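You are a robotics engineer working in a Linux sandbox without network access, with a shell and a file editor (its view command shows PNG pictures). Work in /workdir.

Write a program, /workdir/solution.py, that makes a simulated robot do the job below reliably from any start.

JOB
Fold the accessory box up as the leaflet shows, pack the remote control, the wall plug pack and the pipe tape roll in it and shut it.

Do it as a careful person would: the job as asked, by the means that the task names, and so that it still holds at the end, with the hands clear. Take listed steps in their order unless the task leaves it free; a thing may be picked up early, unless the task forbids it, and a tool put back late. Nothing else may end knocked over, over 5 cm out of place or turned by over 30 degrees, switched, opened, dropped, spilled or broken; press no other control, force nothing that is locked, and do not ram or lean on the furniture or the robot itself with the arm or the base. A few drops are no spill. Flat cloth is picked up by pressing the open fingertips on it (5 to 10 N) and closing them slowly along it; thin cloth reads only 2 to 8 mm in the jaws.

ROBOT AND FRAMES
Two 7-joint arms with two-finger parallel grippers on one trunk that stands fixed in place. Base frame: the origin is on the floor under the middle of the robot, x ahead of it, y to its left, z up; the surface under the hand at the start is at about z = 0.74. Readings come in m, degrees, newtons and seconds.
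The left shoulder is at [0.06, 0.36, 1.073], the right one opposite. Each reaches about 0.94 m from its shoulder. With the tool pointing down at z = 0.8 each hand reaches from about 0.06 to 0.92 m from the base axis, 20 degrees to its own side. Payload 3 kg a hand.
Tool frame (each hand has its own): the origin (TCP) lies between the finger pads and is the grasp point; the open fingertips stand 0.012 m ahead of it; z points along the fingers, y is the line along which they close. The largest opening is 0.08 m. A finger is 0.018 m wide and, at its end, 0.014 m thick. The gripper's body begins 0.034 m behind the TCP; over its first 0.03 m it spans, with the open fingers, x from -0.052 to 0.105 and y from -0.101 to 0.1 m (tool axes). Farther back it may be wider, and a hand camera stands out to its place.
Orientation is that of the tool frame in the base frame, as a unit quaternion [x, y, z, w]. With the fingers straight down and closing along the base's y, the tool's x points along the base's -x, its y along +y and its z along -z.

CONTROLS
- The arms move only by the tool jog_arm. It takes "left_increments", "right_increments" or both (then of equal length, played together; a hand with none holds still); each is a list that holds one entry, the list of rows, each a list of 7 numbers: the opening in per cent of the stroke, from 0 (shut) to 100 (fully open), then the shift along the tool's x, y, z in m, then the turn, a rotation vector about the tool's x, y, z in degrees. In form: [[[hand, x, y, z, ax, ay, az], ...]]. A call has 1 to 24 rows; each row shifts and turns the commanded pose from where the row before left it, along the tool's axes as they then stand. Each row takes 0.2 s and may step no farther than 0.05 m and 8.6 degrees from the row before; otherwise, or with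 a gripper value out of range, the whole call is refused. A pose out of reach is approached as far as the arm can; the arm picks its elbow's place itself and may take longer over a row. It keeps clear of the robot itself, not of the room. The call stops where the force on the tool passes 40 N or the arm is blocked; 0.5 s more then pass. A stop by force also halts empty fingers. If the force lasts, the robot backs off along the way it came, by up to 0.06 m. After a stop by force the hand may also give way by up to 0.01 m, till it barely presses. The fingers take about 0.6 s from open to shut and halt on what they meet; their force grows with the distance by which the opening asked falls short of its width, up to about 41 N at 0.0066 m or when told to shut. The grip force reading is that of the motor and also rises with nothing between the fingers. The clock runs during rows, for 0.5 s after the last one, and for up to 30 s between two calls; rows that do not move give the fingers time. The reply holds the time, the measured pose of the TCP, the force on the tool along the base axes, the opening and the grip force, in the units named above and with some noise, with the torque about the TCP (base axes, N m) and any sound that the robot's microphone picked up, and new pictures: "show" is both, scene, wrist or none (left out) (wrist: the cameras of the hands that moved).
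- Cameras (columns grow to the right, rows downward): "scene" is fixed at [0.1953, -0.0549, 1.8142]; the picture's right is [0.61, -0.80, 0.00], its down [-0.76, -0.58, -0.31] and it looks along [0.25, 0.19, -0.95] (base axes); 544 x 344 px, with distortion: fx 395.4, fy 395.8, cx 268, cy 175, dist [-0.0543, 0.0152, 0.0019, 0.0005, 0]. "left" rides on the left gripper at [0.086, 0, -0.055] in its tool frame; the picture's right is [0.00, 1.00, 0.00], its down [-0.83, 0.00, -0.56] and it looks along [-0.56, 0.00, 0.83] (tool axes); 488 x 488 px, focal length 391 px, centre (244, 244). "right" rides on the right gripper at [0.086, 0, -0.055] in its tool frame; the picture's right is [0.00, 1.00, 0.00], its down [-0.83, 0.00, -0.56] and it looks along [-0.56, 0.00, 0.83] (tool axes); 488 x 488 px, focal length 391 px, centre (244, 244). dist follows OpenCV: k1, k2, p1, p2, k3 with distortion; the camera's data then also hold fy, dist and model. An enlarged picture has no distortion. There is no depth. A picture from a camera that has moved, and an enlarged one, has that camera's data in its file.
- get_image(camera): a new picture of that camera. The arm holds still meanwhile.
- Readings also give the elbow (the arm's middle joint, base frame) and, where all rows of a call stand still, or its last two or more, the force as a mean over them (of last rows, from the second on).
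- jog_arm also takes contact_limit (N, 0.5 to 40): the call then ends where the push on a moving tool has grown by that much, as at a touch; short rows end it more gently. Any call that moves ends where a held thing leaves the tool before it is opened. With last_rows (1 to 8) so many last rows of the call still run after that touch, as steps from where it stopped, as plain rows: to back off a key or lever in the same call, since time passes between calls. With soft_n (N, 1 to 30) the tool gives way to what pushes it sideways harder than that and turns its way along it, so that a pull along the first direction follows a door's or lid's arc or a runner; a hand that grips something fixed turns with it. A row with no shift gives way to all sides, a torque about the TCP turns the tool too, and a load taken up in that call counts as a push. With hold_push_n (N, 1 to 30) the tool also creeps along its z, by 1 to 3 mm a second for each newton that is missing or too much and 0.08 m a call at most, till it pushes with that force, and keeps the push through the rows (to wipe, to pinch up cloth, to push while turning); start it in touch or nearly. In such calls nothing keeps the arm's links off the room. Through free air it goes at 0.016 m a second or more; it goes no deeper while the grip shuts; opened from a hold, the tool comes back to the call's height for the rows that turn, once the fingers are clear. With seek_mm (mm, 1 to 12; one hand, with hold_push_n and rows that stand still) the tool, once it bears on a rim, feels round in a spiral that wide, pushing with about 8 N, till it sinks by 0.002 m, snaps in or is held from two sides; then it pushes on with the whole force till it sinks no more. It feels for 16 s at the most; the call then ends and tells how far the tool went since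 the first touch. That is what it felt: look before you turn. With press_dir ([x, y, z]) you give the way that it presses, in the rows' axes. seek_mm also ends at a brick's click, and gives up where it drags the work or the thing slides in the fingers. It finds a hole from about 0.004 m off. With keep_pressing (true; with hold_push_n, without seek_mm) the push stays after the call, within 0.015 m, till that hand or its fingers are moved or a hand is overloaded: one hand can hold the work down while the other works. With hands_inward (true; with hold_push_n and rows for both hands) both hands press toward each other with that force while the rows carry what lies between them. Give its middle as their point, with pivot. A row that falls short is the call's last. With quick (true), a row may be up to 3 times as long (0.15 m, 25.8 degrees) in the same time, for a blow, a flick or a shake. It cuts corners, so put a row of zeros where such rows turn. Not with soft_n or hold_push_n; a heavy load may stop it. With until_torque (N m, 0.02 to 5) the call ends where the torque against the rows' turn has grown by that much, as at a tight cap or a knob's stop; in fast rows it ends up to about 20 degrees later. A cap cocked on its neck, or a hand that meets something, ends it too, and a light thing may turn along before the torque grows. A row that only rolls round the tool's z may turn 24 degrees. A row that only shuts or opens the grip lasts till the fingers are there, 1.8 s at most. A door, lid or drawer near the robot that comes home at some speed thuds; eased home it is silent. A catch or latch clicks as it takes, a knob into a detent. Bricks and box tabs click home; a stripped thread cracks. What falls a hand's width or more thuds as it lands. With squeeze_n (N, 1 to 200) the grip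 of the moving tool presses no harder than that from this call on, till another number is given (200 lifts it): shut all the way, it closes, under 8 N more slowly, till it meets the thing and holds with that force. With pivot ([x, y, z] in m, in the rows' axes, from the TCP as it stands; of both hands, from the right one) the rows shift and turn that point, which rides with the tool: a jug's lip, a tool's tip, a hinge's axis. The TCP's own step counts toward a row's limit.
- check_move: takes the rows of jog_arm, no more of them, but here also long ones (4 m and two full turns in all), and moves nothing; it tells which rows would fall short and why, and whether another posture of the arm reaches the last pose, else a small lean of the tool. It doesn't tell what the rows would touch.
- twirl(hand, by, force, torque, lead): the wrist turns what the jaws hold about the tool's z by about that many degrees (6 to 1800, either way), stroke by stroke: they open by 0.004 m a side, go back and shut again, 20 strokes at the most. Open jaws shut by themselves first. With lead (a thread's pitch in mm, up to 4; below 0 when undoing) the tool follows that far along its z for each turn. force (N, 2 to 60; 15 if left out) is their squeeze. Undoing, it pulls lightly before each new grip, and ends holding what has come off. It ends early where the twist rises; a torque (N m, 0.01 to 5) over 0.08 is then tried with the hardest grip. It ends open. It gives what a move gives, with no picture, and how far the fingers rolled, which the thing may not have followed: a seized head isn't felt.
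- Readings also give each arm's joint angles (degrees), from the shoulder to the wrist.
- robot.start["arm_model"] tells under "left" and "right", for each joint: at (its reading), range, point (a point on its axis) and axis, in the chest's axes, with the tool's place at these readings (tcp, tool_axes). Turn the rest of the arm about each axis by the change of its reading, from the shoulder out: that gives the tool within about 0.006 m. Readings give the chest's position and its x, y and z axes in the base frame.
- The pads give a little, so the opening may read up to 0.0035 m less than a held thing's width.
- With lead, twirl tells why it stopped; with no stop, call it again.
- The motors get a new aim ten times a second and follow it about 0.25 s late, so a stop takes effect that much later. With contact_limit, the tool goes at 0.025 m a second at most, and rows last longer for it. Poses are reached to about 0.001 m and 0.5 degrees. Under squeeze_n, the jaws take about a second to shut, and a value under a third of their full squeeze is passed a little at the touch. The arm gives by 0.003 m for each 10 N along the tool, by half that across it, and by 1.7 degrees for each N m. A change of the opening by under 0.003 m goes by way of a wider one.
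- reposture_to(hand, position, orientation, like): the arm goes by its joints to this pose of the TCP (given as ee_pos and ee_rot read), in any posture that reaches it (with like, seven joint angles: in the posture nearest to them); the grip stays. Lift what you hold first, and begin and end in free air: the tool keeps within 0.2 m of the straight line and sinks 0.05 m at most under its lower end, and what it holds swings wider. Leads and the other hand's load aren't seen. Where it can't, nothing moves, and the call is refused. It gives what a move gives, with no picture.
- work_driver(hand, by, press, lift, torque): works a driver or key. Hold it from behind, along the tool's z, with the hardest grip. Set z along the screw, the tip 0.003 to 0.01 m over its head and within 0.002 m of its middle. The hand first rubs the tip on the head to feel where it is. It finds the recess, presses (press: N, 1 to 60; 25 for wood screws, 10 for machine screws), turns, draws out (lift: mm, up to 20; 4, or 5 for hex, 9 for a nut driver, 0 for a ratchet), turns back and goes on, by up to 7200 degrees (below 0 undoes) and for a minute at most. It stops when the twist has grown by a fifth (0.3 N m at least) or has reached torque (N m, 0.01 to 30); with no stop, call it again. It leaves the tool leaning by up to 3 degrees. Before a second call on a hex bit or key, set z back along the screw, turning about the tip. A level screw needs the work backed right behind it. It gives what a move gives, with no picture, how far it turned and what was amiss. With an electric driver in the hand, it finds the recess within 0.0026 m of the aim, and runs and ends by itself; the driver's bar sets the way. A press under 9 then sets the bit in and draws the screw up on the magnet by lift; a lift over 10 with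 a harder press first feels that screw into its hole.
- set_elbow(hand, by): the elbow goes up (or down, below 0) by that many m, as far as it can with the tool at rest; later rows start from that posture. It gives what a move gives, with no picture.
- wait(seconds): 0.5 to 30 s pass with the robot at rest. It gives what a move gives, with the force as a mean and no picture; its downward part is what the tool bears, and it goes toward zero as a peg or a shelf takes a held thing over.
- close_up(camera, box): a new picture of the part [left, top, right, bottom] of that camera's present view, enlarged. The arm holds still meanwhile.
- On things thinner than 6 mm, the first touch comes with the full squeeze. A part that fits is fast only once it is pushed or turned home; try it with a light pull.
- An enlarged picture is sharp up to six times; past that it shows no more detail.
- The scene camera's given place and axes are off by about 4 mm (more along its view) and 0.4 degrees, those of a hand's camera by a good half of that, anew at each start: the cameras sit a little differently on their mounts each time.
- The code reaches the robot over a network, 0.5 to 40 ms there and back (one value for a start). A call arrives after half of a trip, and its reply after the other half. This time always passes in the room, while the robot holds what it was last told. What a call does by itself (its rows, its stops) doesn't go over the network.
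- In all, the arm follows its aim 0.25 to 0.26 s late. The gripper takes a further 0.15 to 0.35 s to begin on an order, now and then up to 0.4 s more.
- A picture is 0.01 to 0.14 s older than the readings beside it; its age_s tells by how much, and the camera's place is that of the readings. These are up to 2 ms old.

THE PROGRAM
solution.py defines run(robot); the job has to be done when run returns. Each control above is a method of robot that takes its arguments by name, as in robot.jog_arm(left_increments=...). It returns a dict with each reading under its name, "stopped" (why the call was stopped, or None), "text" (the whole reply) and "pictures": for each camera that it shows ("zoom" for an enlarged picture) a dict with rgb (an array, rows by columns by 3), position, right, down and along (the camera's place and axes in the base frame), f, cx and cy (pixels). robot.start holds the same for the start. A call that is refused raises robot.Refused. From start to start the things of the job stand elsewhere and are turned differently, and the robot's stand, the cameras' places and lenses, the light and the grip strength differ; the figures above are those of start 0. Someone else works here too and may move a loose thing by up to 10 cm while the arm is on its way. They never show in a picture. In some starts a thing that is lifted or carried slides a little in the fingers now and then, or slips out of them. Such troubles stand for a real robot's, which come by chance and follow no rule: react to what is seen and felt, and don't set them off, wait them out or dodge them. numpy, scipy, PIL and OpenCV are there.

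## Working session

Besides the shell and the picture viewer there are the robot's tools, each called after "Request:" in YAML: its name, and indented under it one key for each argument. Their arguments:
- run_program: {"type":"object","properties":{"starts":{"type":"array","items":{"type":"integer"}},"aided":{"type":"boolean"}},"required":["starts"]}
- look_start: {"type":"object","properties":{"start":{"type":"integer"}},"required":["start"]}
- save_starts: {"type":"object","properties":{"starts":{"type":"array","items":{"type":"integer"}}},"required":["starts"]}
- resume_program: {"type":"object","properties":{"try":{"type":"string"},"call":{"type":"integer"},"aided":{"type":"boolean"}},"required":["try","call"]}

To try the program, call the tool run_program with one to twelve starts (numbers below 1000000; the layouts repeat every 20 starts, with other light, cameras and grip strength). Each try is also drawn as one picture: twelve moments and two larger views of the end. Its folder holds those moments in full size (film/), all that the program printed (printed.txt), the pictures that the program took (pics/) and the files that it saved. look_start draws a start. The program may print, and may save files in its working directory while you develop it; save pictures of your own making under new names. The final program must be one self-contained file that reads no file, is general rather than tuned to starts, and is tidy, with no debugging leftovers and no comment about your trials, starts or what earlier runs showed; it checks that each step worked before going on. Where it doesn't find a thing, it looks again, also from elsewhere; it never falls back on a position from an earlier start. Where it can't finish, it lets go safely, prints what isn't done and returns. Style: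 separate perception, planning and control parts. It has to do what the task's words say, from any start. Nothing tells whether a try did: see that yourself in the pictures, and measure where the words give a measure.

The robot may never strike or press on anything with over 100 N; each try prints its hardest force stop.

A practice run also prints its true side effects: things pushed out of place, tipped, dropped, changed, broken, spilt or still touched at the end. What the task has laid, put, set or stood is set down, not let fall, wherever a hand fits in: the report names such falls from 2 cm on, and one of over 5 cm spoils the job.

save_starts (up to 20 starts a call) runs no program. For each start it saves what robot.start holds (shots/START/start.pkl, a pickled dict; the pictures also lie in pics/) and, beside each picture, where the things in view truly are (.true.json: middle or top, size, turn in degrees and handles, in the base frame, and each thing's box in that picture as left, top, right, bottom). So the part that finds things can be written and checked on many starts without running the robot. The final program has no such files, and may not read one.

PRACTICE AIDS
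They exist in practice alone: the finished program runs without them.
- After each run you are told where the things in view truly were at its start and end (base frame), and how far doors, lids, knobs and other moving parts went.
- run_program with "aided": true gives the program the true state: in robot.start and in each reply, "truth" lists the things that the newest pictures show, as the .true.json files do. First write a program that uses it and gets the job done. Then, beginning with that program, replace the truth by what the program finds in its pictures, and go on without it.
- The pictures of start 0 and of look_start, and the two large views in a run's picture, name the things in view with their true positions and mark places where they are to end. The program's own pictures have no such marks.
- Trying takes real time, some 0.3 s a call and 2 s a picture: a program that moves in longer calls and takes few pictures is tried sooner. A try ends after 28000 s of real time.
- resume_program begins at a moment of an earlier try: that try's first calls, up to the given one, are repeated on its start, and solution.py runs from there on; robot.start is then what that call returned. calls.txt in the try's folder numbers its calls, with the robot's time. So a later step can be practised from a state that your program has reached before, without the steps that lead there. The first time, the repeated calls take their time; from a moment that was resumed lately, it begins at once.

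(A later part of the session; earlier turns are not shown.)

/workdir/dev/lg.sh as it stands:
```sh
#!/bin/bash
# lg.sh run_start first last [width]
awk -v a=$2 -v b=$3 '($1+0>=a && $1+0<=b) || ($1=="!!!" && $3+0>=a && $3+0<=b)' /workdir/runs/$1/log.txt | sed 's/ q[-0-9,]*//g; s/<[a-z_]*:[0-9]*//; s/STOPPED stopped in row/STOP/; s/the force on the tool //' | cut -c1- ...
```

Request:
run_program:
  starts: [23,29,31,36,39,44]
  aided: true

```text
start 23: the program ran to its end; ended at 781 s after 347 calls; force stops 1, the hardest at 40 N; side effects: none; picture: runs/042_start23/film.png
truly, at the start (base frame, m): accessory box middle [0.47, 0.021, 0.741], turned -90.0 degrees; remote control middle [0.48, 0.391, 0.749], turned -99.0 degrees; accessory box inside top [0.474, 0.021, 0.743], turned -90.0 degrees; wall plug pack middle [0.726, -0.282, 0.751], turned -122.0 degrees; pipe tape roll middle [0.503, -0.321, 0.752], turned 91.0 degrees; accessory box right inner wall middle [0.471, -0.183, 0.741], turned to 0.0 degrees (shut 90.0, open 0.0); accessory box left inner wall middle [0.469, 0.225, 0.741], turned to 0.0 degrees (shut 90.0, open 0.0); accessory box left wall top middle [0.469, 0.191, 0.741], turned to 0.0 degrees (shut 90.0, open 0.0); accessory box right wall top middle [0.471, -0.149, 0.741], turned to 0.0 degrees (shut 90.0, open 0.0); accessory box left outer wall middle [0.469, 0.156, 0.741], turned to 0.0 degrees (shut 90.0, open 0.0); accessory box left back ear middle [0.561, 0.149, 0.741], turned to 0.0 degrees (shut 90.0, open 0.0); accessory box right back ear middle [0.563, -0.106, 0.741], turned to 0.0 degrees (shut 90.0, open 0.0); accessory box right outer wall middle [0.471, -0.114, 0.741], turned to 0.0 degrees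 (shut 90.0, open 0.0); accessory box left front ear middle [0.377, 0.148, 0.741], turned to -0.0 degrees (shut 90.0, open 0.0); accessory box right lid wing middle [0.656, -0.093, 0.741], turned to 0.0 degrees (shut 90.0, open 0.0); accessory box left lid wing middle [0.655, 0.138, 0.741], turned to 0.0 degrees (shut 90.0, open 0.0)
truly, at the end (base frame, m): accessory box left wall top middle [0.475, 0.102, 0.805], turned to 81.4 degrees (shut 90.0, open 0.0); accessory box right wall top middle [0.458, -0.098, 0.805], turned to 80.1 degrees (shut 90.0, open 0.0); accessory box left outer wall middle [0.475, 0.105, 0.773], turned to 89.6 degrees (shut 90.0, open 0.0); accessory box right outer wall middle [0.458, -0.101, 0.773], turned to 89.6 degrees (shut 90.0, open 0.0); accessory box right lid wing middle [0.464, -0.087, 0.779], turned to 97.3 degrees (shut 90.0, open 0.0); accessory box left lid wing middle [0.479, 0.09, 0.779], turned to 96.1 degrees (shut 90.0, open 0.0); accessory box left front ear middle [0.437, 0.104, 0.775], turned to 89.8 degrees (shut 90.0, open 0.0); accessory box left inner wall middle [0.474, 0.098, 0.775], turned to 97.9 degrees (shut 90.0, open 0.0); accessory box right inner wall middle [0.459, -0.094, 0.775], turned to 99.2 degrees (shut 90.0, open 0.0); accessory box right front ear middle [0.421, -0.095, 0.775], turned to 89.7 degrees (shut 90.0, open 0.0); accessory box lid middle [0.471, 0.001, 0.802], turned to 95.3 degrees (shut 90.0, open 0.0); accessory box back wall middle [0.53, -0.004, 0.773], turned to 86.9 degrees (shut 90.0, open 0.0); accessory box tuck flap middle [0.41, 0.006, 0.772], turned to 83.7 degrees (shut 90.0, open 0.0); accessory box front wall middle [0.402, 0.007, 0.773], turned to 83.7 degrees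 (shut 90.0, open 0.0)
truly, parts that move: accessory box right inner wall turns from 90 (shut) to 0 (open) degrees: 0 at the start, 0 to 109.1 on the way, 99.2 at the end; accessory box left inner wall turns from 90 (shut) to 0 (open) degrees: 0 at the start, 0 to 109.7 on the way, 97.9 at the end; accessory box left wall top turns from 90 (shut) to 0 (open) degrees: 0 at the start, 0 to 96.8 on the way, 81.4 at the end; accessory box right wall top turns from 90 (shut) to 0 (open) degrees: 0 at the start, 0 to 96 on the way, 80.1 at the end; accessory box left outer wall turns from 90 (shut) to 0 (open) degrees: 0 at the start, -2.7 to 90.5 on the way, 89.6 at the end; accessory box left back ear turns from 90 (shut) to 0 (open) degrees: 0 at the start, -3.6 to 158.8 on the way, 89.5 at the end; accessory box right back ear turns from 90 (shut) to 0 (open) degrees: 0 at the start, 0 to 156.2 on the way, 89.5 at the end; accessory box right outer wall turns from 90 (shut) to 0 (open) degrees: 0 at the start, -0.3 to 90.5 on the way, 89.6 at the end
!!! FAIL 24 ['raise_front_wall', 'pry_front_wall'] stopped in row 5 (right hand): the force on the tool passed its limit at 40 N (the readings are from
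The box is folded, packed and shut.

start 29: the program ran to its end; ended at 734 s after 343 calls; force stops 0; side effects: none; picture: runs/042_start29/film.png
truly, at the start (base frame, m): accessory box middle [0.358, -0.009, 0.741], turned -73.0 degrees; remote control middle [0.554, 0.298, 0.749], turned 169.0 degrees; accessory box inside top [0.362, -0.008, 0.743], turned -73.0 degrees; wall plug pack middle [0.406, -0.313, 0.751], turned 60.0 degrees; pipe tape roll middle [0.422, -0.431, 0.752], turned 103.0 degrees; accessory box lid middle [0.535, 0.044, 0.741], turned to -0.0 degrees (shut 90.0, open 0.0); accessory box right inner wall middle [0.416, -0.205, 0.741], turned to 0.0 degrees (shut 90.0, open 0.0); accessory box back wall middle [0.447, 0.017, 0.741], turned to -0.0 degrees (shut 90.0, open 0.0); accessory box left lid wing middle [0.502, 0.154, 0.741], turned to 0.0 degrees (shut 90.0, open 0.0); accessory box tuck flap middle [0.619, 0.069, 0.741], turned to -0.0 degrees (shut 90.0, open 0.0); accessory box right wall top middle [0.406, -0.172, 0.741], turned to 0.0 degrees (shut 90.0, open 0.0); accessory box left back ear middle [0.409, 0.139, 0.741], turned to 0.0 degrees (shut 90.0, open 0.0); accessory box right lid wing middle [0.568, -0.067, 0.741], turned to 0.0 degrees (shut 90.0, open 0.0); accessory box right outer wall middle [0.396, -0.139, 0.741], turned to 0.0 degrees (shut 90.0, open 0.0); accessory box right back ear middle [0.482, -0.105, 0.741], turned to 0.0 degrees (shut 90.0, open 0.0); leaflet middle [0.789, -0.014, 0.873], turned -93.0 degrees
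truly, at the end (base frame, m): accessory box right wall top middle [0.45, -0.1, 0.805], turned to 81.7 degrees (shut 90.0, open 0.0); accessory box left wall top middle [0.466, 0.1, 0.805], turned to 79.0 degrees (shut 90.0, open 0.0); accessory box right outer wall middle [0.449, -0.103, 0.773], turned to 89.6 degrees (shut 90.0, open 0.0); accessory box right lid wing middle [0.455, -0.089, 0.779], turned to 97.0 degrees (shut 90.0, open 0.0); accessory box left outer wall middle [0.466, 0.103, 0.773], turned to 89.6 degrees (shut 90.0, open 0.0); accessory box right inner wall middle [0.45, -0.096, 0.774], turned to 97.6 degrees (shut 90.0, open 0.0); accessory box left lid wing middle [0.469, 0.088, 0.779], turned to 97.4 degrees (shut 90.0, open 0.0); accessory box left inner wall middle [0.466, 0.096, 0.775], turned to 100.2 degrees (shut 90.0, open 0.0); accessory box left front ear middle [0.428, 0.103, 0.775], turned to 89.6 degrees (shut 90.0, open 0.0); accessory box right front ear middle [0.412, -0.097, 0.775], turned to 89.8 degrees (shut 90.0, open 0.0); accessory box lid middle [0.462, -0.001, 0.802], turned to 94.8 degrees (shut 90.0, open 0.0); accessory box back wall middle [0.521, -0.005, 0.773], turned to 87.4 degrees (shut 90.0, open 0.0); accessory box tuck flap middle [0.401, 0.004, 0.772], turned to 84.2 degrees (shut 90.0, open 0.0); accessory box front wall middle [0.393, 0.005, 0.773], turned to 83.7 degrees (shut 90.0, open 0.0)
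truly, parts that move: accessory box lid turns from 90 (shut) to 0 (open) degrees: -0 at the start, -89.6 to 94.9 on the way, 94.8 at the end; accessory box right inner wall turns from 90 (shut) to 0 (open) degrees: 0 at the start, 0 to 109.6 on the way, 97.6 at the end; accessory box back wall turns from 90 (shut) to 0 (open) degrees: -0 at the start, -0 to 140.1 on the way, 87.4 at the end; accessory box left lid wing turns from 90 (shut) to 0 (open) degrees: 0 at the start, -0.1 to 172 on the way, 97.4 at the end; accessory box tuck flap turns from 90 (shut) to 0 (open) degrees: -0 at the start, -1.7 to 108.4 on the way, 84.2 at the end; accessory box right wall top turns from 90 (shut) to 0 (open) degrees: 0 at the start, 0 to 81.7 on the way, 81.7 at the end; accessory box left back ear turns from 90 (shut) to 0 (open) degrees: 0 at the start, 0 to 159.7 on the way, 89.5 at the end; accessory box right lid wing turns from 90 (shut) to 0 (open) degrees: 0 at the start, 0 to 172 on the way, 97 at the end
The box is folded, packed and shut.

start 31: the program ran to its end; ended at 834 s after 387 calls; force stops 0; side effects: none; picture: runs/042_start31/film.png
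truly, at the start (base frame, m): accessory box middle [0.539, 0.0, 0.741], turned -109.0 degrees; remote control middle [0.595, 0.271, 0.749], turned 70.0 degrees; accessory box inside top [0.543, -0.002, 0.743], turned -109.0 degrees; wall plug pack middle [0.431, -0.297, 0.751], turned -86.0 degrees; pipe tape roll middle [0.754, -0.243, 0.752], turned 87.0 degrees; accessory box left inner wall middle [0.606, 0.193, 0.741], turned to 0.0 degrees (shut 90.0, open 0.0); accessory box left wall top middle [0.594, 0.16, 0.741], turned to 0.0 degrees (shut 90.0, open 0.0); accessory box left outer wall middle [0.583, 0.127, 0.741], turned to 0.0 degrees (shut 90.0, open 0.0); accessory box left front ear middle [0.494, 0.15, 0.741], turned to -0.0 degrees (shut 90.0, open 0.0); accessory box left back ear middle [0.667, 0.09, 0.741], turned to 0.0 degrees (shut 90.0, open 0.0); accessory box right inner wall middle [0.473, -0.193, 0.741], turned to 0.0 degrees (shut 90.0, open 0.0); accessory box left lid wing middle [0.752, 0.049, 0.741], turned to 0.0 degrees (shut 90.0, open 0.0); accessory box right wall top middle [0.484, -0.161, 0.741], turned to 0.0 degrees (shut 90.0, open 0.0); accessory box right back ear middle [0.584, -0.151, 0.741], turned to 0.0 degrees (shut 90.0, open 0.0); accessory box front wall middle [0.451, 0.03, 0.741], turned to 0.0 degrees (shut 90.0, open 0.0); accessory box back wall middle [0.627, -0.031, 0.741], turned to -0.0 degrees (shut 90.0, open 0.0)
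truly, at the end (base frame, m): accessory box middle [0.465, -0.006, 0.741], turned -95.0 degrees; accessory box right wall top middle [0.456, -0.106, 0.805], turned to 80.1 degrees (shut 90.0, open 0.0); accessory box left wall top middle [0.474, 0.094, 0.805], turned to 81.3 degrees (shut 90.0, open 0.0); accessory box right outer wall middle [0.455, -0.109, 0.773], turned to 89.6 degrees (shut 90.0, open 0.0); accessory box right lid wing middle [0.461, -0.095, 0.779], turned to 97.3 degrees (shut 90.0, open 0.0); accessory box right inner wall middle [0.456, -0.102, 0.775], turned to 99.2 degrees (shut 90.0, open 0.0); accessory box left outer wall middle [0.475, 0.097, 0.773], turned to 89.6 degrees (shut 90.0, open 0.0); accessory box left front ear middle [0.437, 0.097, 0.775], turned to 89.8 degrees (shut 90.0, open 0.0); accessory box left lid wing middle [0.478, 0.082, 0.779], turned to 97.2 degrees (shut 90.0, open 0.0); accessory box left inner wall middle [0.474, 0.09, 0.775], turned to 98.0 degrees (shut 90.0, open 0.0); accessory box right front ear middle [0.418, -0.102, 0.775], turned to 89.7 degrees (shut 90.0, open 0.0); accessory box lid middle [0.469, -0.006, 0.802], turned to 94.8 degrees (shut 90.0, open 0.0); accessory box back wall middle [0.528, -0.012, 0.773], turned to 87.4 degrees (shut 90.0, open 0.0); accessory box tuck flap middle [0.408, -0.001, 0.772], turned to 84.2 degrees (shut 90.0, open 0.0); accessory box front wall middle [0.4, 0.0, 0.773], turned to 83.7 degrees (shut 90.0, open 0.0)
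truly, parts that move: accessory box left inner wall turns from 90 (shut) to 0 (open) degrees: 0 at the start, -0.1 to 102.8 on the way, 98 at the end; accessory box left wall top turns from 90 (shut) to 0 (open) degrees: 0 at the start, 0 to 81.3 on the way, 81.3 at the end; accessory box left outer wall turns from 90 (shut) to 0 (open) degrees: 0 at the start, -2.6 to 90.5 on the way, 89.6 at the end; accessory box left front ear turns from 90 (shut) to 0 (open) degrees: -0 at the start, -0 to 163.1 on the way, 89.8 at the end; accessory box left back ear turns from 90 (shut) to 0 (open) degrees: 0 at the start, -3.8 to 159.9 on the way, 89.5 at the end; accessory box right inner wall turns from 90 (shut) to 0 (open) degrees: 0 at the start, 0 to 108.7 on the way, 99.2 at the end; accessory box left lid wing turns from 90 (shut) to 0 (open) degrees: 0 at the start, 0 to 172 on the way, 97.2 at the end; accessory box right wall top turns from 90 (shut) to 0 (open) degrees: 0 at the start, 0 to 98.3 on the way, 80.1 at the end
!!! FAIL 16 ['raise_front_wall', 'lay_aside'] stopped in row 3 (left hand): the held thing left the tool; the commanded pose is now the measured o
The box is folded, packed and shut.

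start 36: the program ran to its end; ended at 782 s after 373 calls; force stops 0; side effects: none; picture: runs/042_start36/film.png
truly, at the start (base frame, m): accessory box middle [0.367, -0.085, 0.741], turned -119.0 degrees; remote control middle [0.588, 0.195, 0.749], turned 72.0 degrees; accessory box inside top [0.371, -0.087, 0.743], turned -119.0 degrees; wall plug pack middle [0.569, -0.401, 0.751], turned -106.0 degrees; pipe tape roll middle [0.322, -0.385, 0.752], turned 163.0 degrees; accessory box right lid wing middle [0.473, -0.277, 0.741], turned to 0.0 degrees (shut 90.0, open 0.0); accessory box right back ear middle [0.385, -0.241, 0.741], turned to 0.0 degrees (shut 90.0, open 0.0); leaflet middle [0.784, -0.082, 0.873], turned -96.0 degrees; accessory box left back ear middle [0.509, -0.019, 0.741], turned to 0.0 degrees (shut 90.0, open 0.0); accessory box left lid wing middle [0.585, -0.075, 0.741], turned to 0.0 degrees (shut 90.0, open 0.0); accessory box right outer wall middle [0.301, -0.203, 0.741], turned to 0.0 degrees (shut 90.0, open 0.0); accessory box left inner wall middle [0.467, 0.093, 0.741], turned to 0.0 degrees (shut 90.0, open 0.0); accessory box left wall top middle [0.45, 0.063, 0.741], turned to 0.0 degrees (shut 90.0, open 0.0); accessory box left outer wall middle [0.433, 0.032, 0.741], turned to 0.0 degrees (shut 90.0, open 0.0); accessory box lid middle [0.528, -0.175, 0.741], turned to -0.0 degrees (shut 90.0, open 0.0); accessory box back wall middle [0.449, -0.131, 0.741], turned to -0.0 degrees (shut 90.0, open 0.0)
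truly, at the end (base frame, m): accessory box right wall top middle [0.455, -0.103, 0.805], turned to 80.4 degrees (shut 90.0, open 0.0); accessory box left wall top middle [0.47, 0.097, 0.805], turned to 81.5 degrees (shut 90.0, open 0.0); accessory box right outer wall middle [0.455, -0.106, 0.773], turned to 89.6 degrees (shut 90.0, open 0.0); accessory box right lid wing middle [0.46, -0.092, 0.779], turned to 97.1 degrees (shut 90.0, open 0.0); accessory box right inner wall middle [0.455, -0.099, 0.775], turned to 98.8 degrees (shut 90.0, open 0.0); accessory box left outer wall middle [0.471, 0.1, 0.773], turned to 89.6 degrees (shut 90.0, open 0.0); accessory box left lid wing middle [0.474, 0.086, 0.779], turned to 96.0 degrees (shut 90.0, open 0.0); accessory box left front ear middle [0.433, 0.1, 0.775], turned to 89.8 degrees (shut 90.0, open 0.0); accessory box left inner wall middle [0.47, 0.093, 0.775], turned to 97.8 degrees (shut 90.0, open 0.0); accessory box right front ear middle [0.418, -0.1, 0.775], turned to 89.7 degrees (shut 90.0, open 0.0); accessory box lid middle [0.467, -0.003, 0.802], turned to 94.5 degrees (shut 90.0, open 0.0); accessory box back wall middle [0.525, -0.008, 0.773], turned to 87.7 degrees (shut 90.0, open 0.0); accessory box tuck flap middle [0.406, 0.002, 0.772], turned to 84.6 degrees (shut 90.0, open 0.0); accessory box front wall middle [0.398, 0.002, 0.773], turned to 83.7 degrees (shut 90.0, open 0.0); leaflet middle [0.784, -0.082, 0.873], turned -96.0 degrees
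truly, parts that move: accessory box right lid wing turns from 90 (shut) to 0 (open) degrees: 0 at the start, -0.1 to 172 on the way, 97.1 at the end; accessory box right back ear turns from 90 (shut) to 0 (open) degrees: 0 at the start, 0 to 156.5 on the way, 89.5 at the end; accessory box left back ear turns from 90 (shut) to 0 (open) degrees: 0 at the start, -3.8 to 160 on the way, 89.5 at the end; accessory box left lid wing turns from 90 (shut) to 0 (open) degrees: 0 at the start, 0 to 172 on the way, 96 at the end; accessory box right outer wall turns from 90 (shut) to 0 (open) degrees: 0 at the start, -0.3 to 90.5 on the way, 89.6 at the end; accessory box left inner wall turns from 90 (shut) to 0 (open) degrees: 0 at the start, 0 to 108.7 on the way, 97.8 at the end; accessory box left wall top turns from 90 (shut) to 0 (open) degrees: 0 at the start, 0 to 97.2 on the way, 81.5 at the end; accessory box left outer wall turns from 90 (shut) to 0 (open) degrees: 0 at the start, -2.8 to 90.5 on the way, 89.6 at the end
!!! FAIL 26 ['pick_up', 'close_on'] the right hand fell short by 5 mm and 0 degrees
The box is folded, packed and shut.

start 39: the program ran to its end; ended at 765 s after 370 calls; force stops 0; side effects: none; picture: runs/042_start39/film.png
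truly, at the start (base frame, m): accessory box middle [0.36, -0.066, 0.741], turned -62.0 degrees; remote control middle [0.48, 0.384, 0.749], turned 45.0 degrees; accessory box inside top [0.363, -0.064, 0.743], turned -62.0 degrees; wall plug pack middle [0.348, -0.383, 0.751], turned 142.0 degrees; pipe tape roll middle [0.681, -0.311, 0.752], turned 24.0 degrees; accessory box lid middle [0.523, 0.02, 0.741], turned to -0.0 degrees (shut 90.0, open 0.0); accessory box left lid wing middle [0.47, 0.123, 0.741], turned to 0.0 degrees (shut 90.0, open 0.0); accessory box back wall middle [0.442, -0.022, 0.741], turned to -0.0 degrees (shut 90.0, open 0.0); accessory box left back ear middle [0.382, 0.09, 0.741], turned to 0.0 degrees (shut 90.0, open 0.0); accessory box tuck flap middle [0.601, 0.061, 0.741], turned to -0.0 degrees (shut 90.0, open 0.0); accessory box right inner wall middle [0.455, -0.247, 0.741], turned to 0.0 degrees (shut 90.0, open 0.0); accessory box right lid wing middle [0.578, -0.082, 0.741], turned to 0.0 degrees (shut 90.0, open 0.0); accessory box left outer wall middle [0.297, 0.054, 0.741], turned to 0.0 degrees (shut 90.0, open 0.0); accessory box right wall top middle [0.439, -0.216, 0.741], turned to 0.0 degrees (shut 90.0, open 0.0); accessory box right back ear middle [0.5, -0.136, 0.741], turned to 0.0 degrees (shut 90.0, open 0.0); accessory box left wall top middle [0.281, 0.085, 0.741], turned to 0.0 degrees (shut 90.0, open 0.0)
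truly, at the end (base frame, m): accessory box middle [0.426, 0.196, 0.741], turned -95.0 degrees; remote control middle [0.457, 0.166, 0.752], turned -5.0 degrees; accessory box inside top [0.43, 0.196, 0.743], turned -95.0 degrees; wall plug pack middle [0.405, 0.138, 0.754], turned 85.0 degrees; pipe tape roll middle [0.411, 0.199, 0.755], turned 20.0 degrees; accessory box tuck flap middle [0.485, 0.19, 0.943], turned to 53.5 degrees (shut 90.0, open 0.0); accessory box left lid wing middle [0.482, 0.288, 0.868], turned to 78.4 degrees (shut 90.0, open 0.0); accessory box lid middle [0.495, 0.19, 0.864], turned to -10.4 degrees (shut 90.0, open 0.0); accessory box left wall top middle [0.435, 0.296, 0.805], turned to 81.0 degrees (shut 90.0, open 0.0); accessory box left inner wall middle [0.434, 0.292, 0.775], turned to 98.3 degrees (shut 90.0, open 0.0); accessory box left outer wall middle [0.435, 0.299, 0.773], turned to 89.6 degrees (shut 90.0, open 0.0); accessory box right lid wing middle [0.464, 0.103, 0.868], turned to 96.7 degrees (shut 90.0, open 0.0); accessory box left front ear middle [0.397, 0.299, 0.775], turned to 89.7 degrees (shut 90.0, open 0.0); accessory box back wall middle [0.486, 0.19, 0.773], turned to 91.2 degrees (shut 90.0, open 0.0); accessory box front wall middle [0.361, 0.202, 0.773], turned to 83.7 degrees (shut 90.0, open 0.0); accessory box right wall top middle [0.417, 0.096, 0.805], turned to 77.7 degrees (shut 90.0, open 0.0)
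truly, parts that move: accessory box lid turns from 90 (shut) to 0 (open) degrees: -0 at the start, -89.1 to 21.8 on the way, -10.4 at the end; accessory box left lid wing turns from 90 (shut) to 0 (open) degrees: 0 at the start, 0 to 172 on the way, 78.4 at the end; accessory box back wall turns from 90 (shut) to 0 (open) degrees: -0 at the start, -0 to 139.7 on the way, 91.2 at the end; accessory box left back ear turns from 90 (shut) to 0 (open) degrees: 0 at the start, -3.7 to 154 on the way, 89.6 at the end; accessory box tuck flap turns from 90 (shut) to 0 (open) degrees: -0 at the start, -3.6 to 99.9 on the way, 53.5 at the end; accessory box right inner wall turns from 90 (shut) to 0 (open) degrees: 0 at the start, 0 to 112 on the way, 100.2 at the end; accessory box right lid wing turns from 90 (shut) to 0 (open) degrees: 0 at the start, 0 to 172 on the way, 96.7 at the end; accessory box left outer wall turns from 90 (shut) to 0 (open) degrees: 0 at the start, -3.1 to 90.4 on the way, 89.6 at the end
!!! FAIL 307 ['release', 'go'] the left hand fell short by 6 mm and 1 degrees
!!! FAIL 326 ['release', 'go'] the left hand fell short by 5 mm and 0 degrees
!!! FAIL 344 ['bring_lid_forward', 'go'] the right hand fell short by 5 mm and 0 degrees
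!!! FAIL 364 ['bring_lid_forward', 'require'] the lid stands at -12 degrees
Gave up bringing the lid forward: the lid stands at -12 degrees. Not done: bringing the lid forward, shutting the lid.

start 44: the program ran to its end; ended at 1011 s after 449 calls; force stops 1, the hardest at 40 N; side effects: none; picture: runs/042_start44/film.png
truly, at the start (base frame, m): accessory box middle [0.356, 0.072, 0.741], turned -93.0 degrees; remote control middle [0.491, 0.435, 0.749], turned 2.0 degrees; accessory box inside top [0.36, 0.072, 0.743], turned -93.0 degrees; wall plug pack middle [0.409, -0.247, 0.751], turned 77.0 degrees; pipe tape roll middle [0.534, -0.16, 0.752], turned -155.0 degrees; accessory box left lid wing middle [0.547, 0.177, 0.741], turned to 0.0 degrees (shut 90.0, open 0.0); accessory box left back ear middle [0.454, 0.194, 0.741], turned to 0.0 degrees (shut 90.0, open 0.0); accessory box left wall top middle [0.365, 0.242, 0.741], turned to 0.0 degrees (shut 90.0, open 0.0); accessory box lid middle [0.54, 0.062, 0.741], turned to -0.0 degrees (shut 90.0, open 0.0); accessory box left outer wall middle [0.363, 0.207, 0.741], turned to 0.0 degrees (shut 90.0, open 0.0); accessory box left inner wall middle [0.367, 0.276, 0.741], turned to 0.0 degrees (shut 90.0, open 0.0); accessory box back wall middle [0.449, 0.067, 0.741], turned to -0.0 degrees (shut 90.0, open 0.0); accessory box tuck flap middle [0.628, 0.057, 0.741], turned to -0.0 degrees (shut 90.0, open 0.0); accessory box left front ear middle [0.271, 0.204, 0.741], turned to -0.0 degrees (shut 90.0, open 0.0); accessory box right lid wing middle [0.535, -0.053, 0.741], turned to 0.0 degrees (shut 90.0, open 0.0); leaflet middle [0.845, 0.095, 0.873], turned -92.0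 degrees
truly, at the end (base frame, m): accessory box right wall top middle [0.444, -0.099, 0.805], turned to 82.2 degrees (shut 90.0, open 0.0); accessory box left wall top middle [0.464, 0.1, 0.805], turned to 78.9 degrees (shut 90.0, open 0.0); accessory box right lid wing middle [0.449, -0.089, 0.779], turned to 96.1 degrees (shut 90.0, open 0.0); accessory box right outer wall middle [0.444, -0.102, 0.773], turned to 89.6 degrees (shut 90.0, open 0.0); accessory box left outer wall middle [0.464, 0.104, 0.773], turned to 89.6 degrees (shut 90.0, open 0.0); accessory box right inner wall middle [0.445, -0.095, 0.774], turned to 97.1 degrees (shut 90.0, open 0.0); accessory box left lid wing middle [0.467, 0.088, 0.779], turned to 99.6 degrees (shut 90.0, open 0.0); accessory box left front ear middle [0.427, 0.104, 0.775], turned to 89.5 degrees (shut 90.0, open 0.0); accessory box left inner wall middle [0.464, 0.097, 0.775], turned to 100.3 degrees (shut 90.0, open 0.0); accessory box right front ear middle [0.407, -0.095, 0.775], turned to 89.8 degrees (shut 90.0, open 0.0); accessory box lid middle [0.458, 0.0, 0.802], turned to 94.5 degrees (shut 90.0, open 0.0); accessory box back wall middle [0.517, -0.005, 0.773], turned to 87.7 degrees (shut 90.0, open 0.0); accessory box tuck flap middle [0.397, 0.006, 0.772], turned to 84.6 degrees (shut 90.0, open 0.0); accessory box front wall middle [0.39, 0.007, 0.773], turned to 83.7 degrees (shut 90.0, open 0.0)
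truly, parts that move: accessory box left lid wing turns from 90 (shut) to 0 (open) degrees: 0 at the start, -0.4 to 172 on the way, 99.6 at the end; accessory box left back ear turns from 90 (shut) to 0 (open) degrees: 0 at the start, 0 to 160.5 on the way, 89.5 at the end; accessory box left wall top turns from 90 (shut) to 0 (open) degrees: 0 at the start, 0 to 80.7 on the way, 78.9 at the end; accessory box lid turns from 90 (shut) to 0 (open) degrees: -0 at the start, -91.9 to 94.5 on the way, 94.5 at the end; accessory box left outer wall turns from 90 (shut) to 0 (open) degrees: 0 at the start, 0 to 90.5 on the way, 89.6 at the end; accessory box left inner wall turns from 90 (shut) to 0 (open) degrees: 0 at the start, 0 to 118.5 on the way, 100.3 at the end; accessory box back wall turns from 90 (shut) to 0 (open) degrees: -0 at the start, -0 to 139.9 on the way, 87.7 at the end; accessory box tuck flap turns from 90 (shut) to 0 (open) degrees: -0 at the start, -1.6 to 107.8 on the way, 84.6 at the end
!!! FAIL 34 ['raise_front_wall', 'lay_aside'] the right hand fell short by 6 mm and 0 degrees
!!! FAIL 70 ['raise_front_wall', 'pry_front_wall'] stopped in row 6 (left hand): the force on the tool passed its limit at 40 N (the readings are from 
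!!! FAIL 163 ['grip_upright_wall', 'go'] the right hand fell short by 4 mm and 0 degrees
!!! FAIL 177 ['fold_front_ear', 'go'] the left hand fell short by 5 mm and 0 degrees
!!! FAIL 266 ['fold_side_wall', 'go'] the right hand fell short by 5 mm and 0 degrees
!!! FAIL 295 ['fold_wing', 'go'] the left hand fell short by 4 mm and 0 degrees
!!! FAIL 358 ['put_in_box', 'pick_up'] the right hand fell short by 5 mm and 0 degrees
!!! FAIL 403 ['grip_upright_wall', 'go'] the left hand fell short by 5 mm and 0 degrees
The box is folded, packed and shut.
```

```bash
cd /workdir/dev; grep -h -E "^(LEAF (fold_back|pick)|The box|Gave|EXC|!!!|calls|fold_back_ear)" /tmp/f12.txt /tmp/f19.txt | cut -c1-100; ./lg.sh 042_start44 158 178 200; echo; ./lg.sh 042_start39 298 310 200
```

```text
The box is folded, packed and shut.
fold_back_ear  gap 0.043 bulge l7 lim 15 l4 low 0.094 ll7 side 0.55  right block/right lid wing 4@18
LEAF pick_up 54 tuck flap 11.5
LEAF fold_back_ear 53 right body 179.8
calls 335 time 579 hardest 25
!!! FAIL 308 ['put_in_box', 'pick_up'] the pipe tape roll could not be picked up
!!! FAIL 356 ['put_in_box', 'pick_up'] the pipe tape roll could not be picked up
!!! FAIL 404 ['put_in_box', 'pick_up'] the pipe tape roll could not be picked up
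!!! FAIL 452 ['put_in_box', 'pick_up'] the pipe tape roll could not be picked up
!!! FAIL 500 ['put_in_box', 'pick_up'] the pipe tape roll could not be picked up
Gave up packing the pipe tape roll: the pipe tape roll could not be picked up. Not done: packing the
fold_back_ear  gap 0.043 bulge l7 lim 15 l4 low 0.094 rl7 side 0.55  right camera/front wall 2@214; 
LEAF fold_back_ear 30 right body 208.4
LEAF pick_up 4 right body 475.3
calls 506 time 715 hardest 25
158 420.2 fold_back_ear:9 box[1,1,2]y0 fw=89 | l [-61.4,70.4,29.9] F[0,0,1] o2.7
159 421.1 drag:3  | l [-61.3,70.0,30.3] F[-1,0,1] o2.7
160 424.2 go_to_lookout:3 box[2,1,2]y0 bw=67 rbe=91 | l [-61.1,70.2,29.8] F[-1,0,1] o2.7 | r [15.6,-229.5,320.1] F[0,0,0] o80.1
161 425.2 fold_ears:7 
161 SEEN fit 0.96 bw 69/67 l -3/-0 rfe 88/92 rbe 94/91 err [1.7, 0.1] 0.0
162 430.4 grip_upright_wall:1 box[1,0,2]y0 | r [-95.0,-169.7,150.5] F[-1,1,0] o80.1
163 431.8 grip_upright_wall:2  | r [-57.2,-71.1,85.2] F[0,0,0] o36.3
!!! FAIL 163 ['grip_upright_wall', 'go'] the right hand fell short by 4 mm and 0 degrees
164 432.7 withdraw:12 box[2,0,2]y0 | r [-58.6,-72.2,86.1] F[0,-1,0] o36.3
165 436.1 withdraw:15  | r [-98.4,-135.7,137.5] F[-1,0,0] o36.3
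166 436.8 withdraw:17 
167 438.5 go_to_lookout:3  | r [15.6,-230.7,320.1] F[0,0,1] o36.3
168 440.4 go_to_lookout:5 box[1,0,2]y0 | r [15.6,-230.7,319.9] F[0,0,0] o79.7
169 441.3 look_again:5 
169 SEEN fit 0.96 bw 69/67 l -2/-0 t -4/? low -0/0 liw 1/-0 row 0/0 riw -2/? err [0.7, -0.1] 0.0
170 444.5 grip_upright_wall:1  | r [-94.7,-169.7,150.0] F[0,1,0] o79.7
171 446.0 grip_upright_wall:2  | r [-59.2,-71.9,86.9] F[-1,0,0] o35.6
172 447.4 lower_over_wall:4  | r [-61.1,-71.5,30.5] F[-1,0,0] o35.6
173 449.9 grip_upright_wall:4 fw=90 | r [-61.0,-71.7,30.4] F[0,0,0] o2.4
174 451.7 release:3 fw=89 | l [-61.2,69.0,29.5] F[0,0,0] o35.5 | r [-61.0,-71.7,30.8] F[0,0,1] o2.4
175 453.2 release:4 bw=68 | l [-99.6,168.3,130.2] F[0,0,0] o35.5
176 456.4 fold_front_ear:1 bw=69 | l [-81.4,184.0,149.8] F[0,-1,0] o35.5
177 457.6 fold_front_ear:2  | l [-82.0,180.6,33.0] F[0,0,0] o79.9
!!! FAIL 177 ['fold_front_ear', 'go'] the left hand fell short by 5 mm and 0 degrees
178 458.5 withdraw:12  | l [-81.9,182.0,34.9] F[0,-1,-1] o79.9

298 640.6 grip_upright_wall:1 box[0,0,1]y-0 ptr[-20,39,15]y24 rc[38,0,12]y0 wpp[-19,-30,14]y91 | l [-94.9,169.7,149.5] F[0,-1,0] o80.0
299 642.1 grip_upright_wall:2  | l [-62.6,44.6,84.9] F[1,0,0] o36.1 | r [17.7,-230.8,319.9] F[-1,0,0] o80.1
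300 643.0 lower_over_wall:2 
300 SEEN fit 0.99  err [0.5, -0.3] 0.2
301 645.0 lower_over_wall:4 box[0,0,1]y0 wpp[-18,-30,14]y91 | l [-62.4,45.6,30.1] F[0,0,1] o36.1
302 647.4 grip_upright_wall:4 box[0,0,2]y0 ptr[-20,39,16]y24 rwt=79 wpp[-18,-30,14]y90 | l [-62.1,45.6,30.7] F[0,0,1] o2.5
303 649.1 bring_lid_forward:4  | r [162.2,-134.6,216.9] F[0,0,0] o80.1
304 650.6 bring_lid_forward:5 box[0,0,2]y0t1 ptr[-20,39,16]y24t1 rc[38,0,12]y0t1 wpp[-18,-30,15]y90t1 | l [-61.8,45.7,31.2] F[-1,0,1] o2.5 | r [161.0,-34.5,159.3] F[1,-1,0] o59.9
305 655.3 bring_lid_forward:6 box[0,0,2]y-0 l=-2 ptr[-20,39,16]y24 rc[38,0,12]y0 t=63 wpp[-18,-30,15]y90 | r [42.2,-35.5,199.2] F[0,1,1] o49.8
306 656.8 release:3 box[0,0,1]y-0 l=-3 ptr[-20,39,15]y24 rw=97 wpp[-18,-30,14]y90 | l [-61.8,45.9,30.2] F[0,0,0] o35.8
307 658.4 release:4 t=62 | l [-103.9,170.7,134.7] F[0,0,1] o35.8
!!! FAIL 307 ['release', 'go'] the left hand fell short by 6 mm and 1 degrees
308 659.3 withdraw:12  | l [-102.6,171.4,133.5] F[0,0,0] o35.8
309 660.2 withdraw:15  | l [-100.0,171.9,131.2] F[1,0,0] o35.8
310 661.1 withdraw:12 t=61 | r [42.0,-34.9,201.1] F[1,0,2] o49.8
```

```bash
cd /workdir/dev; ./lg.sh 042_start39 311 380 190 | cut -c1-190;  awk '$1+0>=266 && $1+0<=272' /tmp/f19.txt | cut -c1-200
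```

```text
311 662.1 withdraw:15 
312 663.8 go_to_lookout:3 t=60 | l [16.9,229.5,320.6] F[0,-1,0] o35.8 | r [42.2,-35.0,201.6] F[1,0,0] o49.8
313 665.3 go_to_lookout:5  | l [17.0,229.6,319.6] F[0,0,0] o79.6
314 666.8 go_to_lookout:3 box[1,-1,1]y-1 l=-18 ptr[-19,38,15]y23 rc[39,-2,12]y-1 t=56 wpp[-18,-31,14]y89 | l [16.8,229.2,319.6] F[0,0,0] o79.6 | r [17.8,-230.6,319.3] F[0,0,0] o49.6
315 667.9 go_to_lookout:5  | l [16.9,229.8,319.6] F[0,0,0] o79.6 | r [18.1,-230.5,319.4] F[0,0,0] o79.9
316 668.8 look_again:5 
316 SEEN fit 1.00 bw 86/? l -20/-18 t 55/56 fw 89/? err [0.6, 0.3] -0.2
317 671.1 grip_upright_wall:1 box[1,0,1]y-0 ptr[-20,39,15]y23 rc[39,0,12]y-1 wpp[-19,-30,14]y89 | l [-95.2,170.2,150.0] F[-1,0,1] o79.6
318 672.5 grip_upright_wall:2  | l [-62.9,46.9,83.9] F[0,0,0] o35.9 | r [20.4,-229.1,319.6] F[0,0,-1] o79.9
319 673.5 lower_over_wall:2 
319 SEEN fit 0.89  err [1.0, 0.4] -0.1
320 675.5 lower_over_wall:4 wpp[-18,-30,14]y89 | l [-62.5,47.5,28.1] F[-1,0,3] o35.6
321 677.7 grip_upright_wall:4 box[0,0,1]y-0 ptr[-34,39,15]y23 rc[38,0,12]y-1 | l [-62.2,47.5,28.2] F[-1,0,3] o2.6
322 679.4 bring_lid_forward:4  | l [-62.0,47.6,28.2] F[-2,0,4] o2.6 | r [162.2,-134.4,216.9] F[0,1,-1] o79.9
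323 680.9 bring_lid_forward:5 box[-2,-1,1]y-1 bw=91 fw=89 l=-38 ptr[-36,39,15]y23 rc[36,-1,12]y-2 t=74 wpp[-21,-30,14]y89 | l [-63.4,47.7,28.2] F[-4,2,4] o2.6 | r [168.0,-37.7,165.4] F[9,-1,
324 685.6 bring_lid_forward:6 box[0,0,1]y-0 l=9 ptr[-35,39,15]y23 rc[37,0,12]y-1 t=58 wpp[-19,-30,14]y89 | l [-62.4,47.6,28.4] F[-1,0,3] o2.6 | r [41.9,-34.5,199.5] F[0,0,0] o49.4
325 687.1 release:3 ptr[-19,38,15]y22 | l [-62.1,47.5,28.4] F[0,0,3] o35.9
326 688.7 release:4 box[-17,87,1]y-2 fw=84 lw=78 l=-6 ptr[-28,97,15]y16 rc[18,60,12]y-4 t=56 wpp[-33,35,14]y89 | l [-103.6,172.3,127.3] F[0,0,0] o35.9 | r [42.0,-34.8,198.8] F[0,0,0] o49.4
!!! FAIL 326 ['release', 'go'] the left hand fell short by 5 mm and 0 degrees
327 689.4 withdraw:12  | l [-101.7,172.1,128.8] F[0,-1,0] o35.9 | r [41.7,-34.3,199.0] F[-1,0,-1] o49.4
328 694.7 withdraw:15 l=-18 t=54 | l [-56.3,45.2,132.5] F[0,0,0] o35.9
329 695.6 withdraw:12  | l [-57.2,45.0,134.1] F[0,0,0] o35.9
330 696.6 withdraw:15  | l [-58.2,45.9,134.1] F[-1,1,-1] o35.9
331 697.5 withdraw:12  | r [41.6,-33.2,199.2] F[0,0,0] o49.4
332 698.4 withdraw:15  | r [41.1,-31.9,199.0] F[0,0,0] o49.4
333 700.2 go_to_lookout:3 box[-17,87,1]y-1 rc[19,60,12]y-4 t=45 | l [13.2,230.5,319.4] F[0,0,0] o35.9
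334 701.5 go_to_lookout:5  | l [13.2,230.5,319.5] F[0,0,0] o79.8
335 703.2 go_to_lookout:3  | r [21.7,-229.4,319.8] F[-1,0,0] o49.4
336 704.3 go_to_lookout:5  | r [21.7,-229.3,319.8] F[0,0,0] o79.5
337 705.2 look_again:5 
337 SEEN fit 0.96 bw 92/91 l -18/-18 t 100/45 fw 84/84 err [-0.7, 0.3] -0.0
338 708.0 grip_upright_wall:1 box[-1,0,1]y-0 ptr[-12,10,15]y16 rc[35,-26,12]y-4 wpp[-16,-52,14]y89 | l [-95.2,170.4,149.8] F[-1,-1,0] o79.8
339 709.5 grip_upright_wall:2  | l [-62.7,47.9,86.9] F[0,0,0] o35.6 | r [44.9,-315.5,319.6] F[0,1,0] o79.5
340 710.5 lower_over_wall:2  | r [44.4,-315.4,319.8] F[0,0,0] o79.5
340 SEEN fit 0.97  err [-0.5, -0.7] 0.2
341 712.5 lower_over_wall:4 box[-1,-1,1]y0 ptr[-12,9,15]y16 rc[36,-27,12]y-4 wpp[-15,-53,14]y89 | l [-60.6,48.5,30.3] F[0,0,0] o35.6
342 714.9 grip_upright_wall:4 box[1,-1,2]y-0 fw=88 ptr[-11,9,16]y16 rc[37,-27,12]y-4 wpp[-14,-53,15]y89 | l [-60.9,48.0,30.9] F[0,0,1] o2.9
343 716.8 bring_lid_forward:4 wpp[-14,-53,14]y89 | r [162.2,-134.6,217.4] F[0,0,-1] o79.5
344 718.3 bring_lid_forward:5 fw=89 l=-9 t=51 | r [160.5,-39.7,155.5] F[0,0,0] o59.3
!!! FAIL 344 ['bring_lid_forward', 'go'] the right hand fell short by 5 mm and 0 degrees
345 719.2 withdraw:12  | r [161.6,-36.8,157.2] F[0,-1,-1] o59.3
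346 720.1 withdraw:15  | r [162.6,-33.5,158.2] F[0,0,0] o59.3
347 720.9 withdraw:17 
348 723.0 go_to_lookout:3 box[1,-1,2]y0 | r [36.5,-272.8,319.6] F[0,0,0] o59.3
349 724.1 go_to_lookout:5 box[1,-1,2]y-0 | r [36.6,-272.5,319.6] F[0,0,0] o79.5
350 725.1 look_again:5 
350 SEEN fit 0.95 bw 92/91 l -10/-9 t 49/? err [1.5, -0.7] -0.4
351 727.5 bring_lid_forward:4 wpp[-13,-53,14]y89 | r [162.1,-134.6,217.1] F[0,0,1] o79.5
352 729.0 bring_lid_forward:5 wpp[-14,-53,14]y89 | r [162.3,-33.9,158.3] F[0,0,1] o59.7
353 733.8 bring_lid_forward:6 lw=79 l=12 t=52 | r [42.8,-35.0,199.2] F[0,1,0] o49.5
354 735.5 release:3 box[1,-1,1]y-0 ptr[-11,9,15]y16 t=53 | l [-60.8,47.9,30.5] F[0,0,0] o35.4 | r [43.0,-35.2,198.9] F[0,1,0] o49.5
355 737.1 release:4 box[-9,108,1]y-3 fw=84 lw=78 l=-3 ptr[-24,110,15]y20 rc[23,79,12]y-5 rwt=78 t=56 wpp[-28,49,14]y85 | l [-100.6,169.9,132.6] F[0,0,0] o35.4 | r [42.9,-35.1,198.2] F[1,0,1]
356 738.7 go_to_lookout:3 l=-10 t=54 | l [16.5,187.0,319.8] F[1,0,0] o35.4 | r [42.9,-35.1,198.7] F[0,0,-1] o49.5
357 740.1 go_to_lookout:5  | l [16.5,186.9,319.7] F[0,0,0] o79.4
358 745.4 bring_lid_forward:9  | r [-80.4,-34.0,142.4] F[-1,0,0] o49.5
359 746.3 bring_lid_forward:9  | r [-87.2,-34.1,133.3] F[0,0,-1] o49.5
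360 749.8 bring_lid_forward:10 
361 752.5 bring_lid_forward:11  | r [-16.0,-34.4,252.6] F[0,0,0] o69.7
362 754.0 go_to_lookout:3  | l [16.7,186.5,319.7] F[0,0,0] o79.4 | r [36.4,-273.0,320.1] F[0,1,-1] o69.7
363 755.1 go_to_lookout:5  | l [16.6,187.0,319.8] F[0,0,0] o79.4 | r [36.5,-272.7,319.9] F[0,0,0] o79.4
364 756.0 bring_lid_forward:13 
364 SEEN fit 0.88 l -12/-10 t 54/54 err [2.7, 0.3] -0.3
!!! FAIL 364 ['bring_lid_forward', 'require'] the lid stands at -12 degrees
365 760.2 withdraw:12 box[3,0,1]y-0 ptr[-13,2,15]y20 rc[36,-27,12]y-5 wpp[-13,-59,14]y85 | l [25.2,80.6,320.9] F[0,-1,0] o79.4
366 761.1 withdraw:15 
367 762.0 withdraw:12  | r [64.3,-378.5,321.0] F[-1,0,0] o79.4
368 763.0 withdraw:15 
369 764.0 go_to_lookout:3  | l [17.1,134.0,320.0] F[-1,0,0] o79.4
370 764.9 go_to_lookout:3  | r [55.7,-324.1,320.2] F[-1,0,0] o79.4
266 469.5 pack:3 
267 471.6 pick_up:8<put_in_box:5 box[0,0,2]y-0 | r [235.6,-308.6,130.2] F[0,0,0] o75.0 q1,27,4,111,-2,42,6
268 472.5 pick_up:9<put_in_box:5  | r [235.5,-308.5,70.2] F[0,0,0] o80.0 q1,33,3,111,-3,36,6
269 473.4 pick_up:10<put_in_box:5 
270 474.1 close_on:3<pick_up:13  | r [235.5,-308.5,38.2] F[0,0,0] o80.0 q2,37,3,110,-3,33,7
271 475.1 close_on:4<pick_up:13  | r [234.1,-308.5,28.7] F[0,0,0] o80.0 q2,39,3,109,-3,32,7 STOPPED touch
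272 476.2 pick_up:15<put_in_box:5 
```

```bash
cd /workdir/dev; ./lg.sh 042_start23 12 27 170; echo; ./lg.sh 042_start44 56 72 170; echo; ./lg.sh 042_start31 9 34 150
```

```text
 12  48.4 feel_table:2 box[0,0,1]y0 | l [-84.6,28.9,9.0] F[0,1,0] o0.0
 13  50.6 feel_table:3 box[0,0,2]y0 | l [-84.9,29.5,3.9] F[-1,0,0] o0.0 STOP 8 (left hand): changed by as much as was asked; the c
 14  51.3 feel_table:8  | l [-85.7,30.5,19.8] F[0,0,1] o0.0
 15  53.5 pry_front_wall:4  | l [-138.3,29.8,5.1] F[0,0,0] o0.0 | r [47.4,29.8,12.2] F[0,-1,0] o0.0
 16  54.4 pry_front_wall:5  | l [-135.6,30.3,1.7] F[0,-1,1] o0.0 | r [47.2,30.5,11.9] F[0,-1,0] o0.0
 17  56.1 pry_front_wall:6 box[2,0,2]y-0 | l [-130.8,30.3,1.0] F[0,0,0] o0.0
 18  57.6 pin:2 box[3,0,1]y-0 | r [47.7,30.7,8.4] F[-2,-1,4] o0.0
 19  59.5 pin:3  | r [47.7,30.7,8.1] F[2,1,16] o0.0
 20  61.0 pin:3  | r [47.7,30.7,8.0] F[0,-3,24] o0.0
 21  62.6 pin:3  | r [47.6,30.8,7.9] F[6,2,24] o0.0
 22  64.7 pry_front_wall:12 box[2,0,1]y-0 | r [47.6,30.8,7.9] F[6,2,23] o0.0
 23  66.8 pry_front_wall:12  | l [-130.6,30.5,0.9] F[-9,1,2] o0.0 | r [47.6,30.7,7.9] F[6,2,23] o0.0
 24  68.3 pry_front_wall:12 box[4,-2,1]y-0 | l [-129.2,29.9,1.1] F[1,0,-1] o0.0 | r [48.5,29.9,8.3] F[1,0,2] o13.9 STOP 5 (right hand): passed its limit at 40 N (the read
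!!! FAIL 24 ['raise_front_wall', 'pry_front_wall'] stopped in row 5 (right hand): passed its limit at 40 N (the readings are from
 25  69.0 withdraw:12 box[5,-1,1]y-0 | l [-129.3,30.2,2.0] F[0,-1,-1] o0.0 | r [48.2,29.7,8.2] F[0,1,1] o0.2
 26  74.3 withdraw:15 box[11,0,2]y-0 | l [-129.7,30.3,1.8] F[0,0,0] o0.0
 27  79.7 withdraw:15 box[11,0,1]y-0 | l [-83.7,29.8,30.3] F[0,0,0] o0.0

 56 147.1 pin:2  | l [48.0,-30.4,8.7] F[0,-1,2] o0.0
 57 149.3 pin:3 box[1,0,1]y0 | l [48.1,-30.4,8.3] F[-3,3,24] o0.0 | r [-132.6,-30.8,1.4] F[0,0,0] o0.0
 58 150.8 pin:3  | l [48.0,-30.3,8.4] F[5,-3,21] o0.0
 59 152.2 pin:3  | l [47.9,-30.3,8.3] F[5,0,24] o0.0
 60 154.3 pry_front_wall:12 box[1,0,2]y0 | l [47.9,-30.3,8.3] F[5,0,24] o0.0 | r [-132.5,-30.3,1.4] F[-5,0,1] o0.0
 61 156.3 pry_front_wall:12 box[2,0,1]y0 | l [48.5,-30.3,8.2] F[6,0,23] o0.0 | r [-131.7,-30.2,1.6] F[-15,-1,0] o0.0
 62 157.6 pry_front_wall:12 box[2,0,2]y0 | l [48.5,-30.3,8.3] F[8,0,22] o0.0 | r [-131.6,-30.2,1.4] F[-16,-2,2] o0.0
 63 159.8 pry_front_wall:19 box[1,0,2]y0 fw=7 | l [48.4,-30.3,8.3] F[10,0,22] o0.0 | r [-131.2,-30.9,8.9] F[-15,-2,0] o0.0
 64 161.7 pry_front_wall:19 box[2,1,2]y0 fw=12 | l [48.8,-30.3,8.3] F[10,0,21] o0.0 | r [-129.7,-30.2,15.0] F[-18,0,0] o0.0
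 65 163.7 pry_front_wall:19 box[2,1,2]y0t1 bw=1 fw=17 | l [49.2,-30.2,8.3] F[11,-1,22] o0.0 | r [-127.9,-30.7,21.2] F[-18,-1,0] o0.0
 66 165.8 pry_front_wall:19 box[2,1,1]y0 bw=0 fw=26 | l [49.2,-30.2,8.2] F[12,-1,21] o0.0 | r [-124.2,-30.6,29.7] F[-14,-1,2] o0.0
 67 167.9 pry_front_wall:19 fw=37 | l [49.2,-30.2,8.2] F[11,-1,21] o0.0 | r [-117.5,-30.7,40.2] F[-14,0,5] o0.0
 68 170.1 pry_front_wall:19 fw=47 | l [49.3,-30.2,8.2] F[12,-1,21] o0.0 | r [-110.2,-30.6,47.9] F[-18,-5,14] o0.0
 69 172.2 pry_front_wall:19 fw=56 | l [49.2,-30.2,8.2] F[11,-1,21] o0.0 | r [-102.0,-30.7,54.4] F[-10,-3,9] o0.0
 70 174.0 pry_front_wall:23 box[3,-1,2]y0 fw=26 | l [49.0,-29.7,8.6] F[-3,0,2] o4.3 | r [-101.5,-31.8,54.5] F[0,0,-1] o0.0 STOP 6 (left hand): passed its limit at 40 N (t
!!! FAIL 70 ['raise_front_wall', 'pry_front_wall'] stopped in row 6 (left hand): passed its limit at 40 N (the readings are from 
 71 175.1 withdraw:12 box[4,-2,1]y0 | l [48.0,-29.9,10.8] F[1,1,0] o0.0
 72 180.5 withdraw:15  | l [47.6,-30.2,9.5] F[0,0,0] o0.0

  9  42.5 pick_up:9  | l [-37.6,273.4,70.5] F[0,-1,0] o80.0
 10  43.4 pick_up:10 
 10 ITEM remote control like 0.89 [-0.6, 0.2]
 11  46.5 close_on:3  | l [-35.8,275.1,39.2] F[0,-1,0] o80.0
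 12  48.2 close_on:4  | l [-35.5,275.4,9.1] F[0,0,0] o80.0
 13  50.9 close_on:6  | l [-35.5,275.4,9.1] F[0,0,0] o43.2
 14  51.9 close_on:11 rc[596,271,763]y70 | l [-34.8,275.9,23.6] F[0,-1,-1] o43.2
 15  52.6 close_on:11 rc[596,275,749]y67 | l [-35.3,275.6,39.4] F[0,0,0] o33.6
 16  53.6 lay_aside:7  | l [-47.6,305.1,40.6] F[-1,1,-1] o0.2 | r [9.0,-238.4,319.9] F[-1,1,0] o80.4 STOP 3 (left hand): the held thing left the tool;
!!! FAIL 16 ['raise_front_wall', 'lay_aside'] stopped in row 3 (left hand): the held thing left the tool; the commanded pose is now the measured o
 17  54.5 withdraw:12  | l [-46.8,304.1,41.7] F[0,0,0] o0.2 | r [9.1,-239.0,319.4] F[0,1,0] o80.4
 18  59.9 withdraw:15  | l [-34.0,275.8,41.4] F[0,0,0] o0.2
 19  64.8 withdraw:15  | l [-36.2,273.7,129.9] F[0,0,0] o0.2
 20  65.7 withdraw:12  | r [9.0,-239.0,320.6] F[0,0,1] o80.4
 21  66.6 withdraw:15  | r [8.5,-239.9,320.5] F[-1,0,0] o80.4
 22  68.8 look_over_table:2  | l [-238.0,172.2,369.6] F[0,0,0] o0.2
 23  71.6 look_over_table:2  | l [-238.1,172.7,369.7] F[0,0,0] o0.2 | r [-82.0,-281.4,369.9] F[1,0,0] o80.4
 24  73.2 look_over_table:3  | l [-238.1,172.7,369.7] F[0,0,0] o79.9
 25  74.1 look_over_table:4 
 26  77.0 go_to_lookout:3  | l [-102.8,208.7,319.6] F[0,0,0] o79.9
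 27  79.8 go_to_lookout:3  | r [46.2,-227.0,319.6] F[0,1,0] o80.4
 28  80.7 survey:6 
 28 ITEM remote control like 0.93 [0.7, -1.2]
 28 ITEM wall plug pack like 0.84 [0.4, 0.2]
 28 ITEM pipe tape roll like 0.94 [1.3, 0.6]
 29 110.1 pick_up:8  | l [-36.8,278.9,129.8] F[0,0,0] o79.9
 30 111.0 pick_up:9 rc[588,307,749]y67 | l [-37.3,278.1,70.5] F[0,1,0] o79.9 | r [46.5,-226.5,319.7] F[0,-1,0] o80.4
 31 111.9 pick_up:10 rc[580,337,749]y67
 31 ITEM remote control like 0.41 None
 32 116.9 pick_up:15 
 33 117.8 pick_up:16  | l [-36.0,277.5,129.6] F[-1,0,1] o79.9 | r [47.0,-226.1,319.6] F[1,0,0] o80.4
 34 120.0 look_over_table:2  | l [-238.6,172.7,369.3] F[0,1,0] o79.9
```

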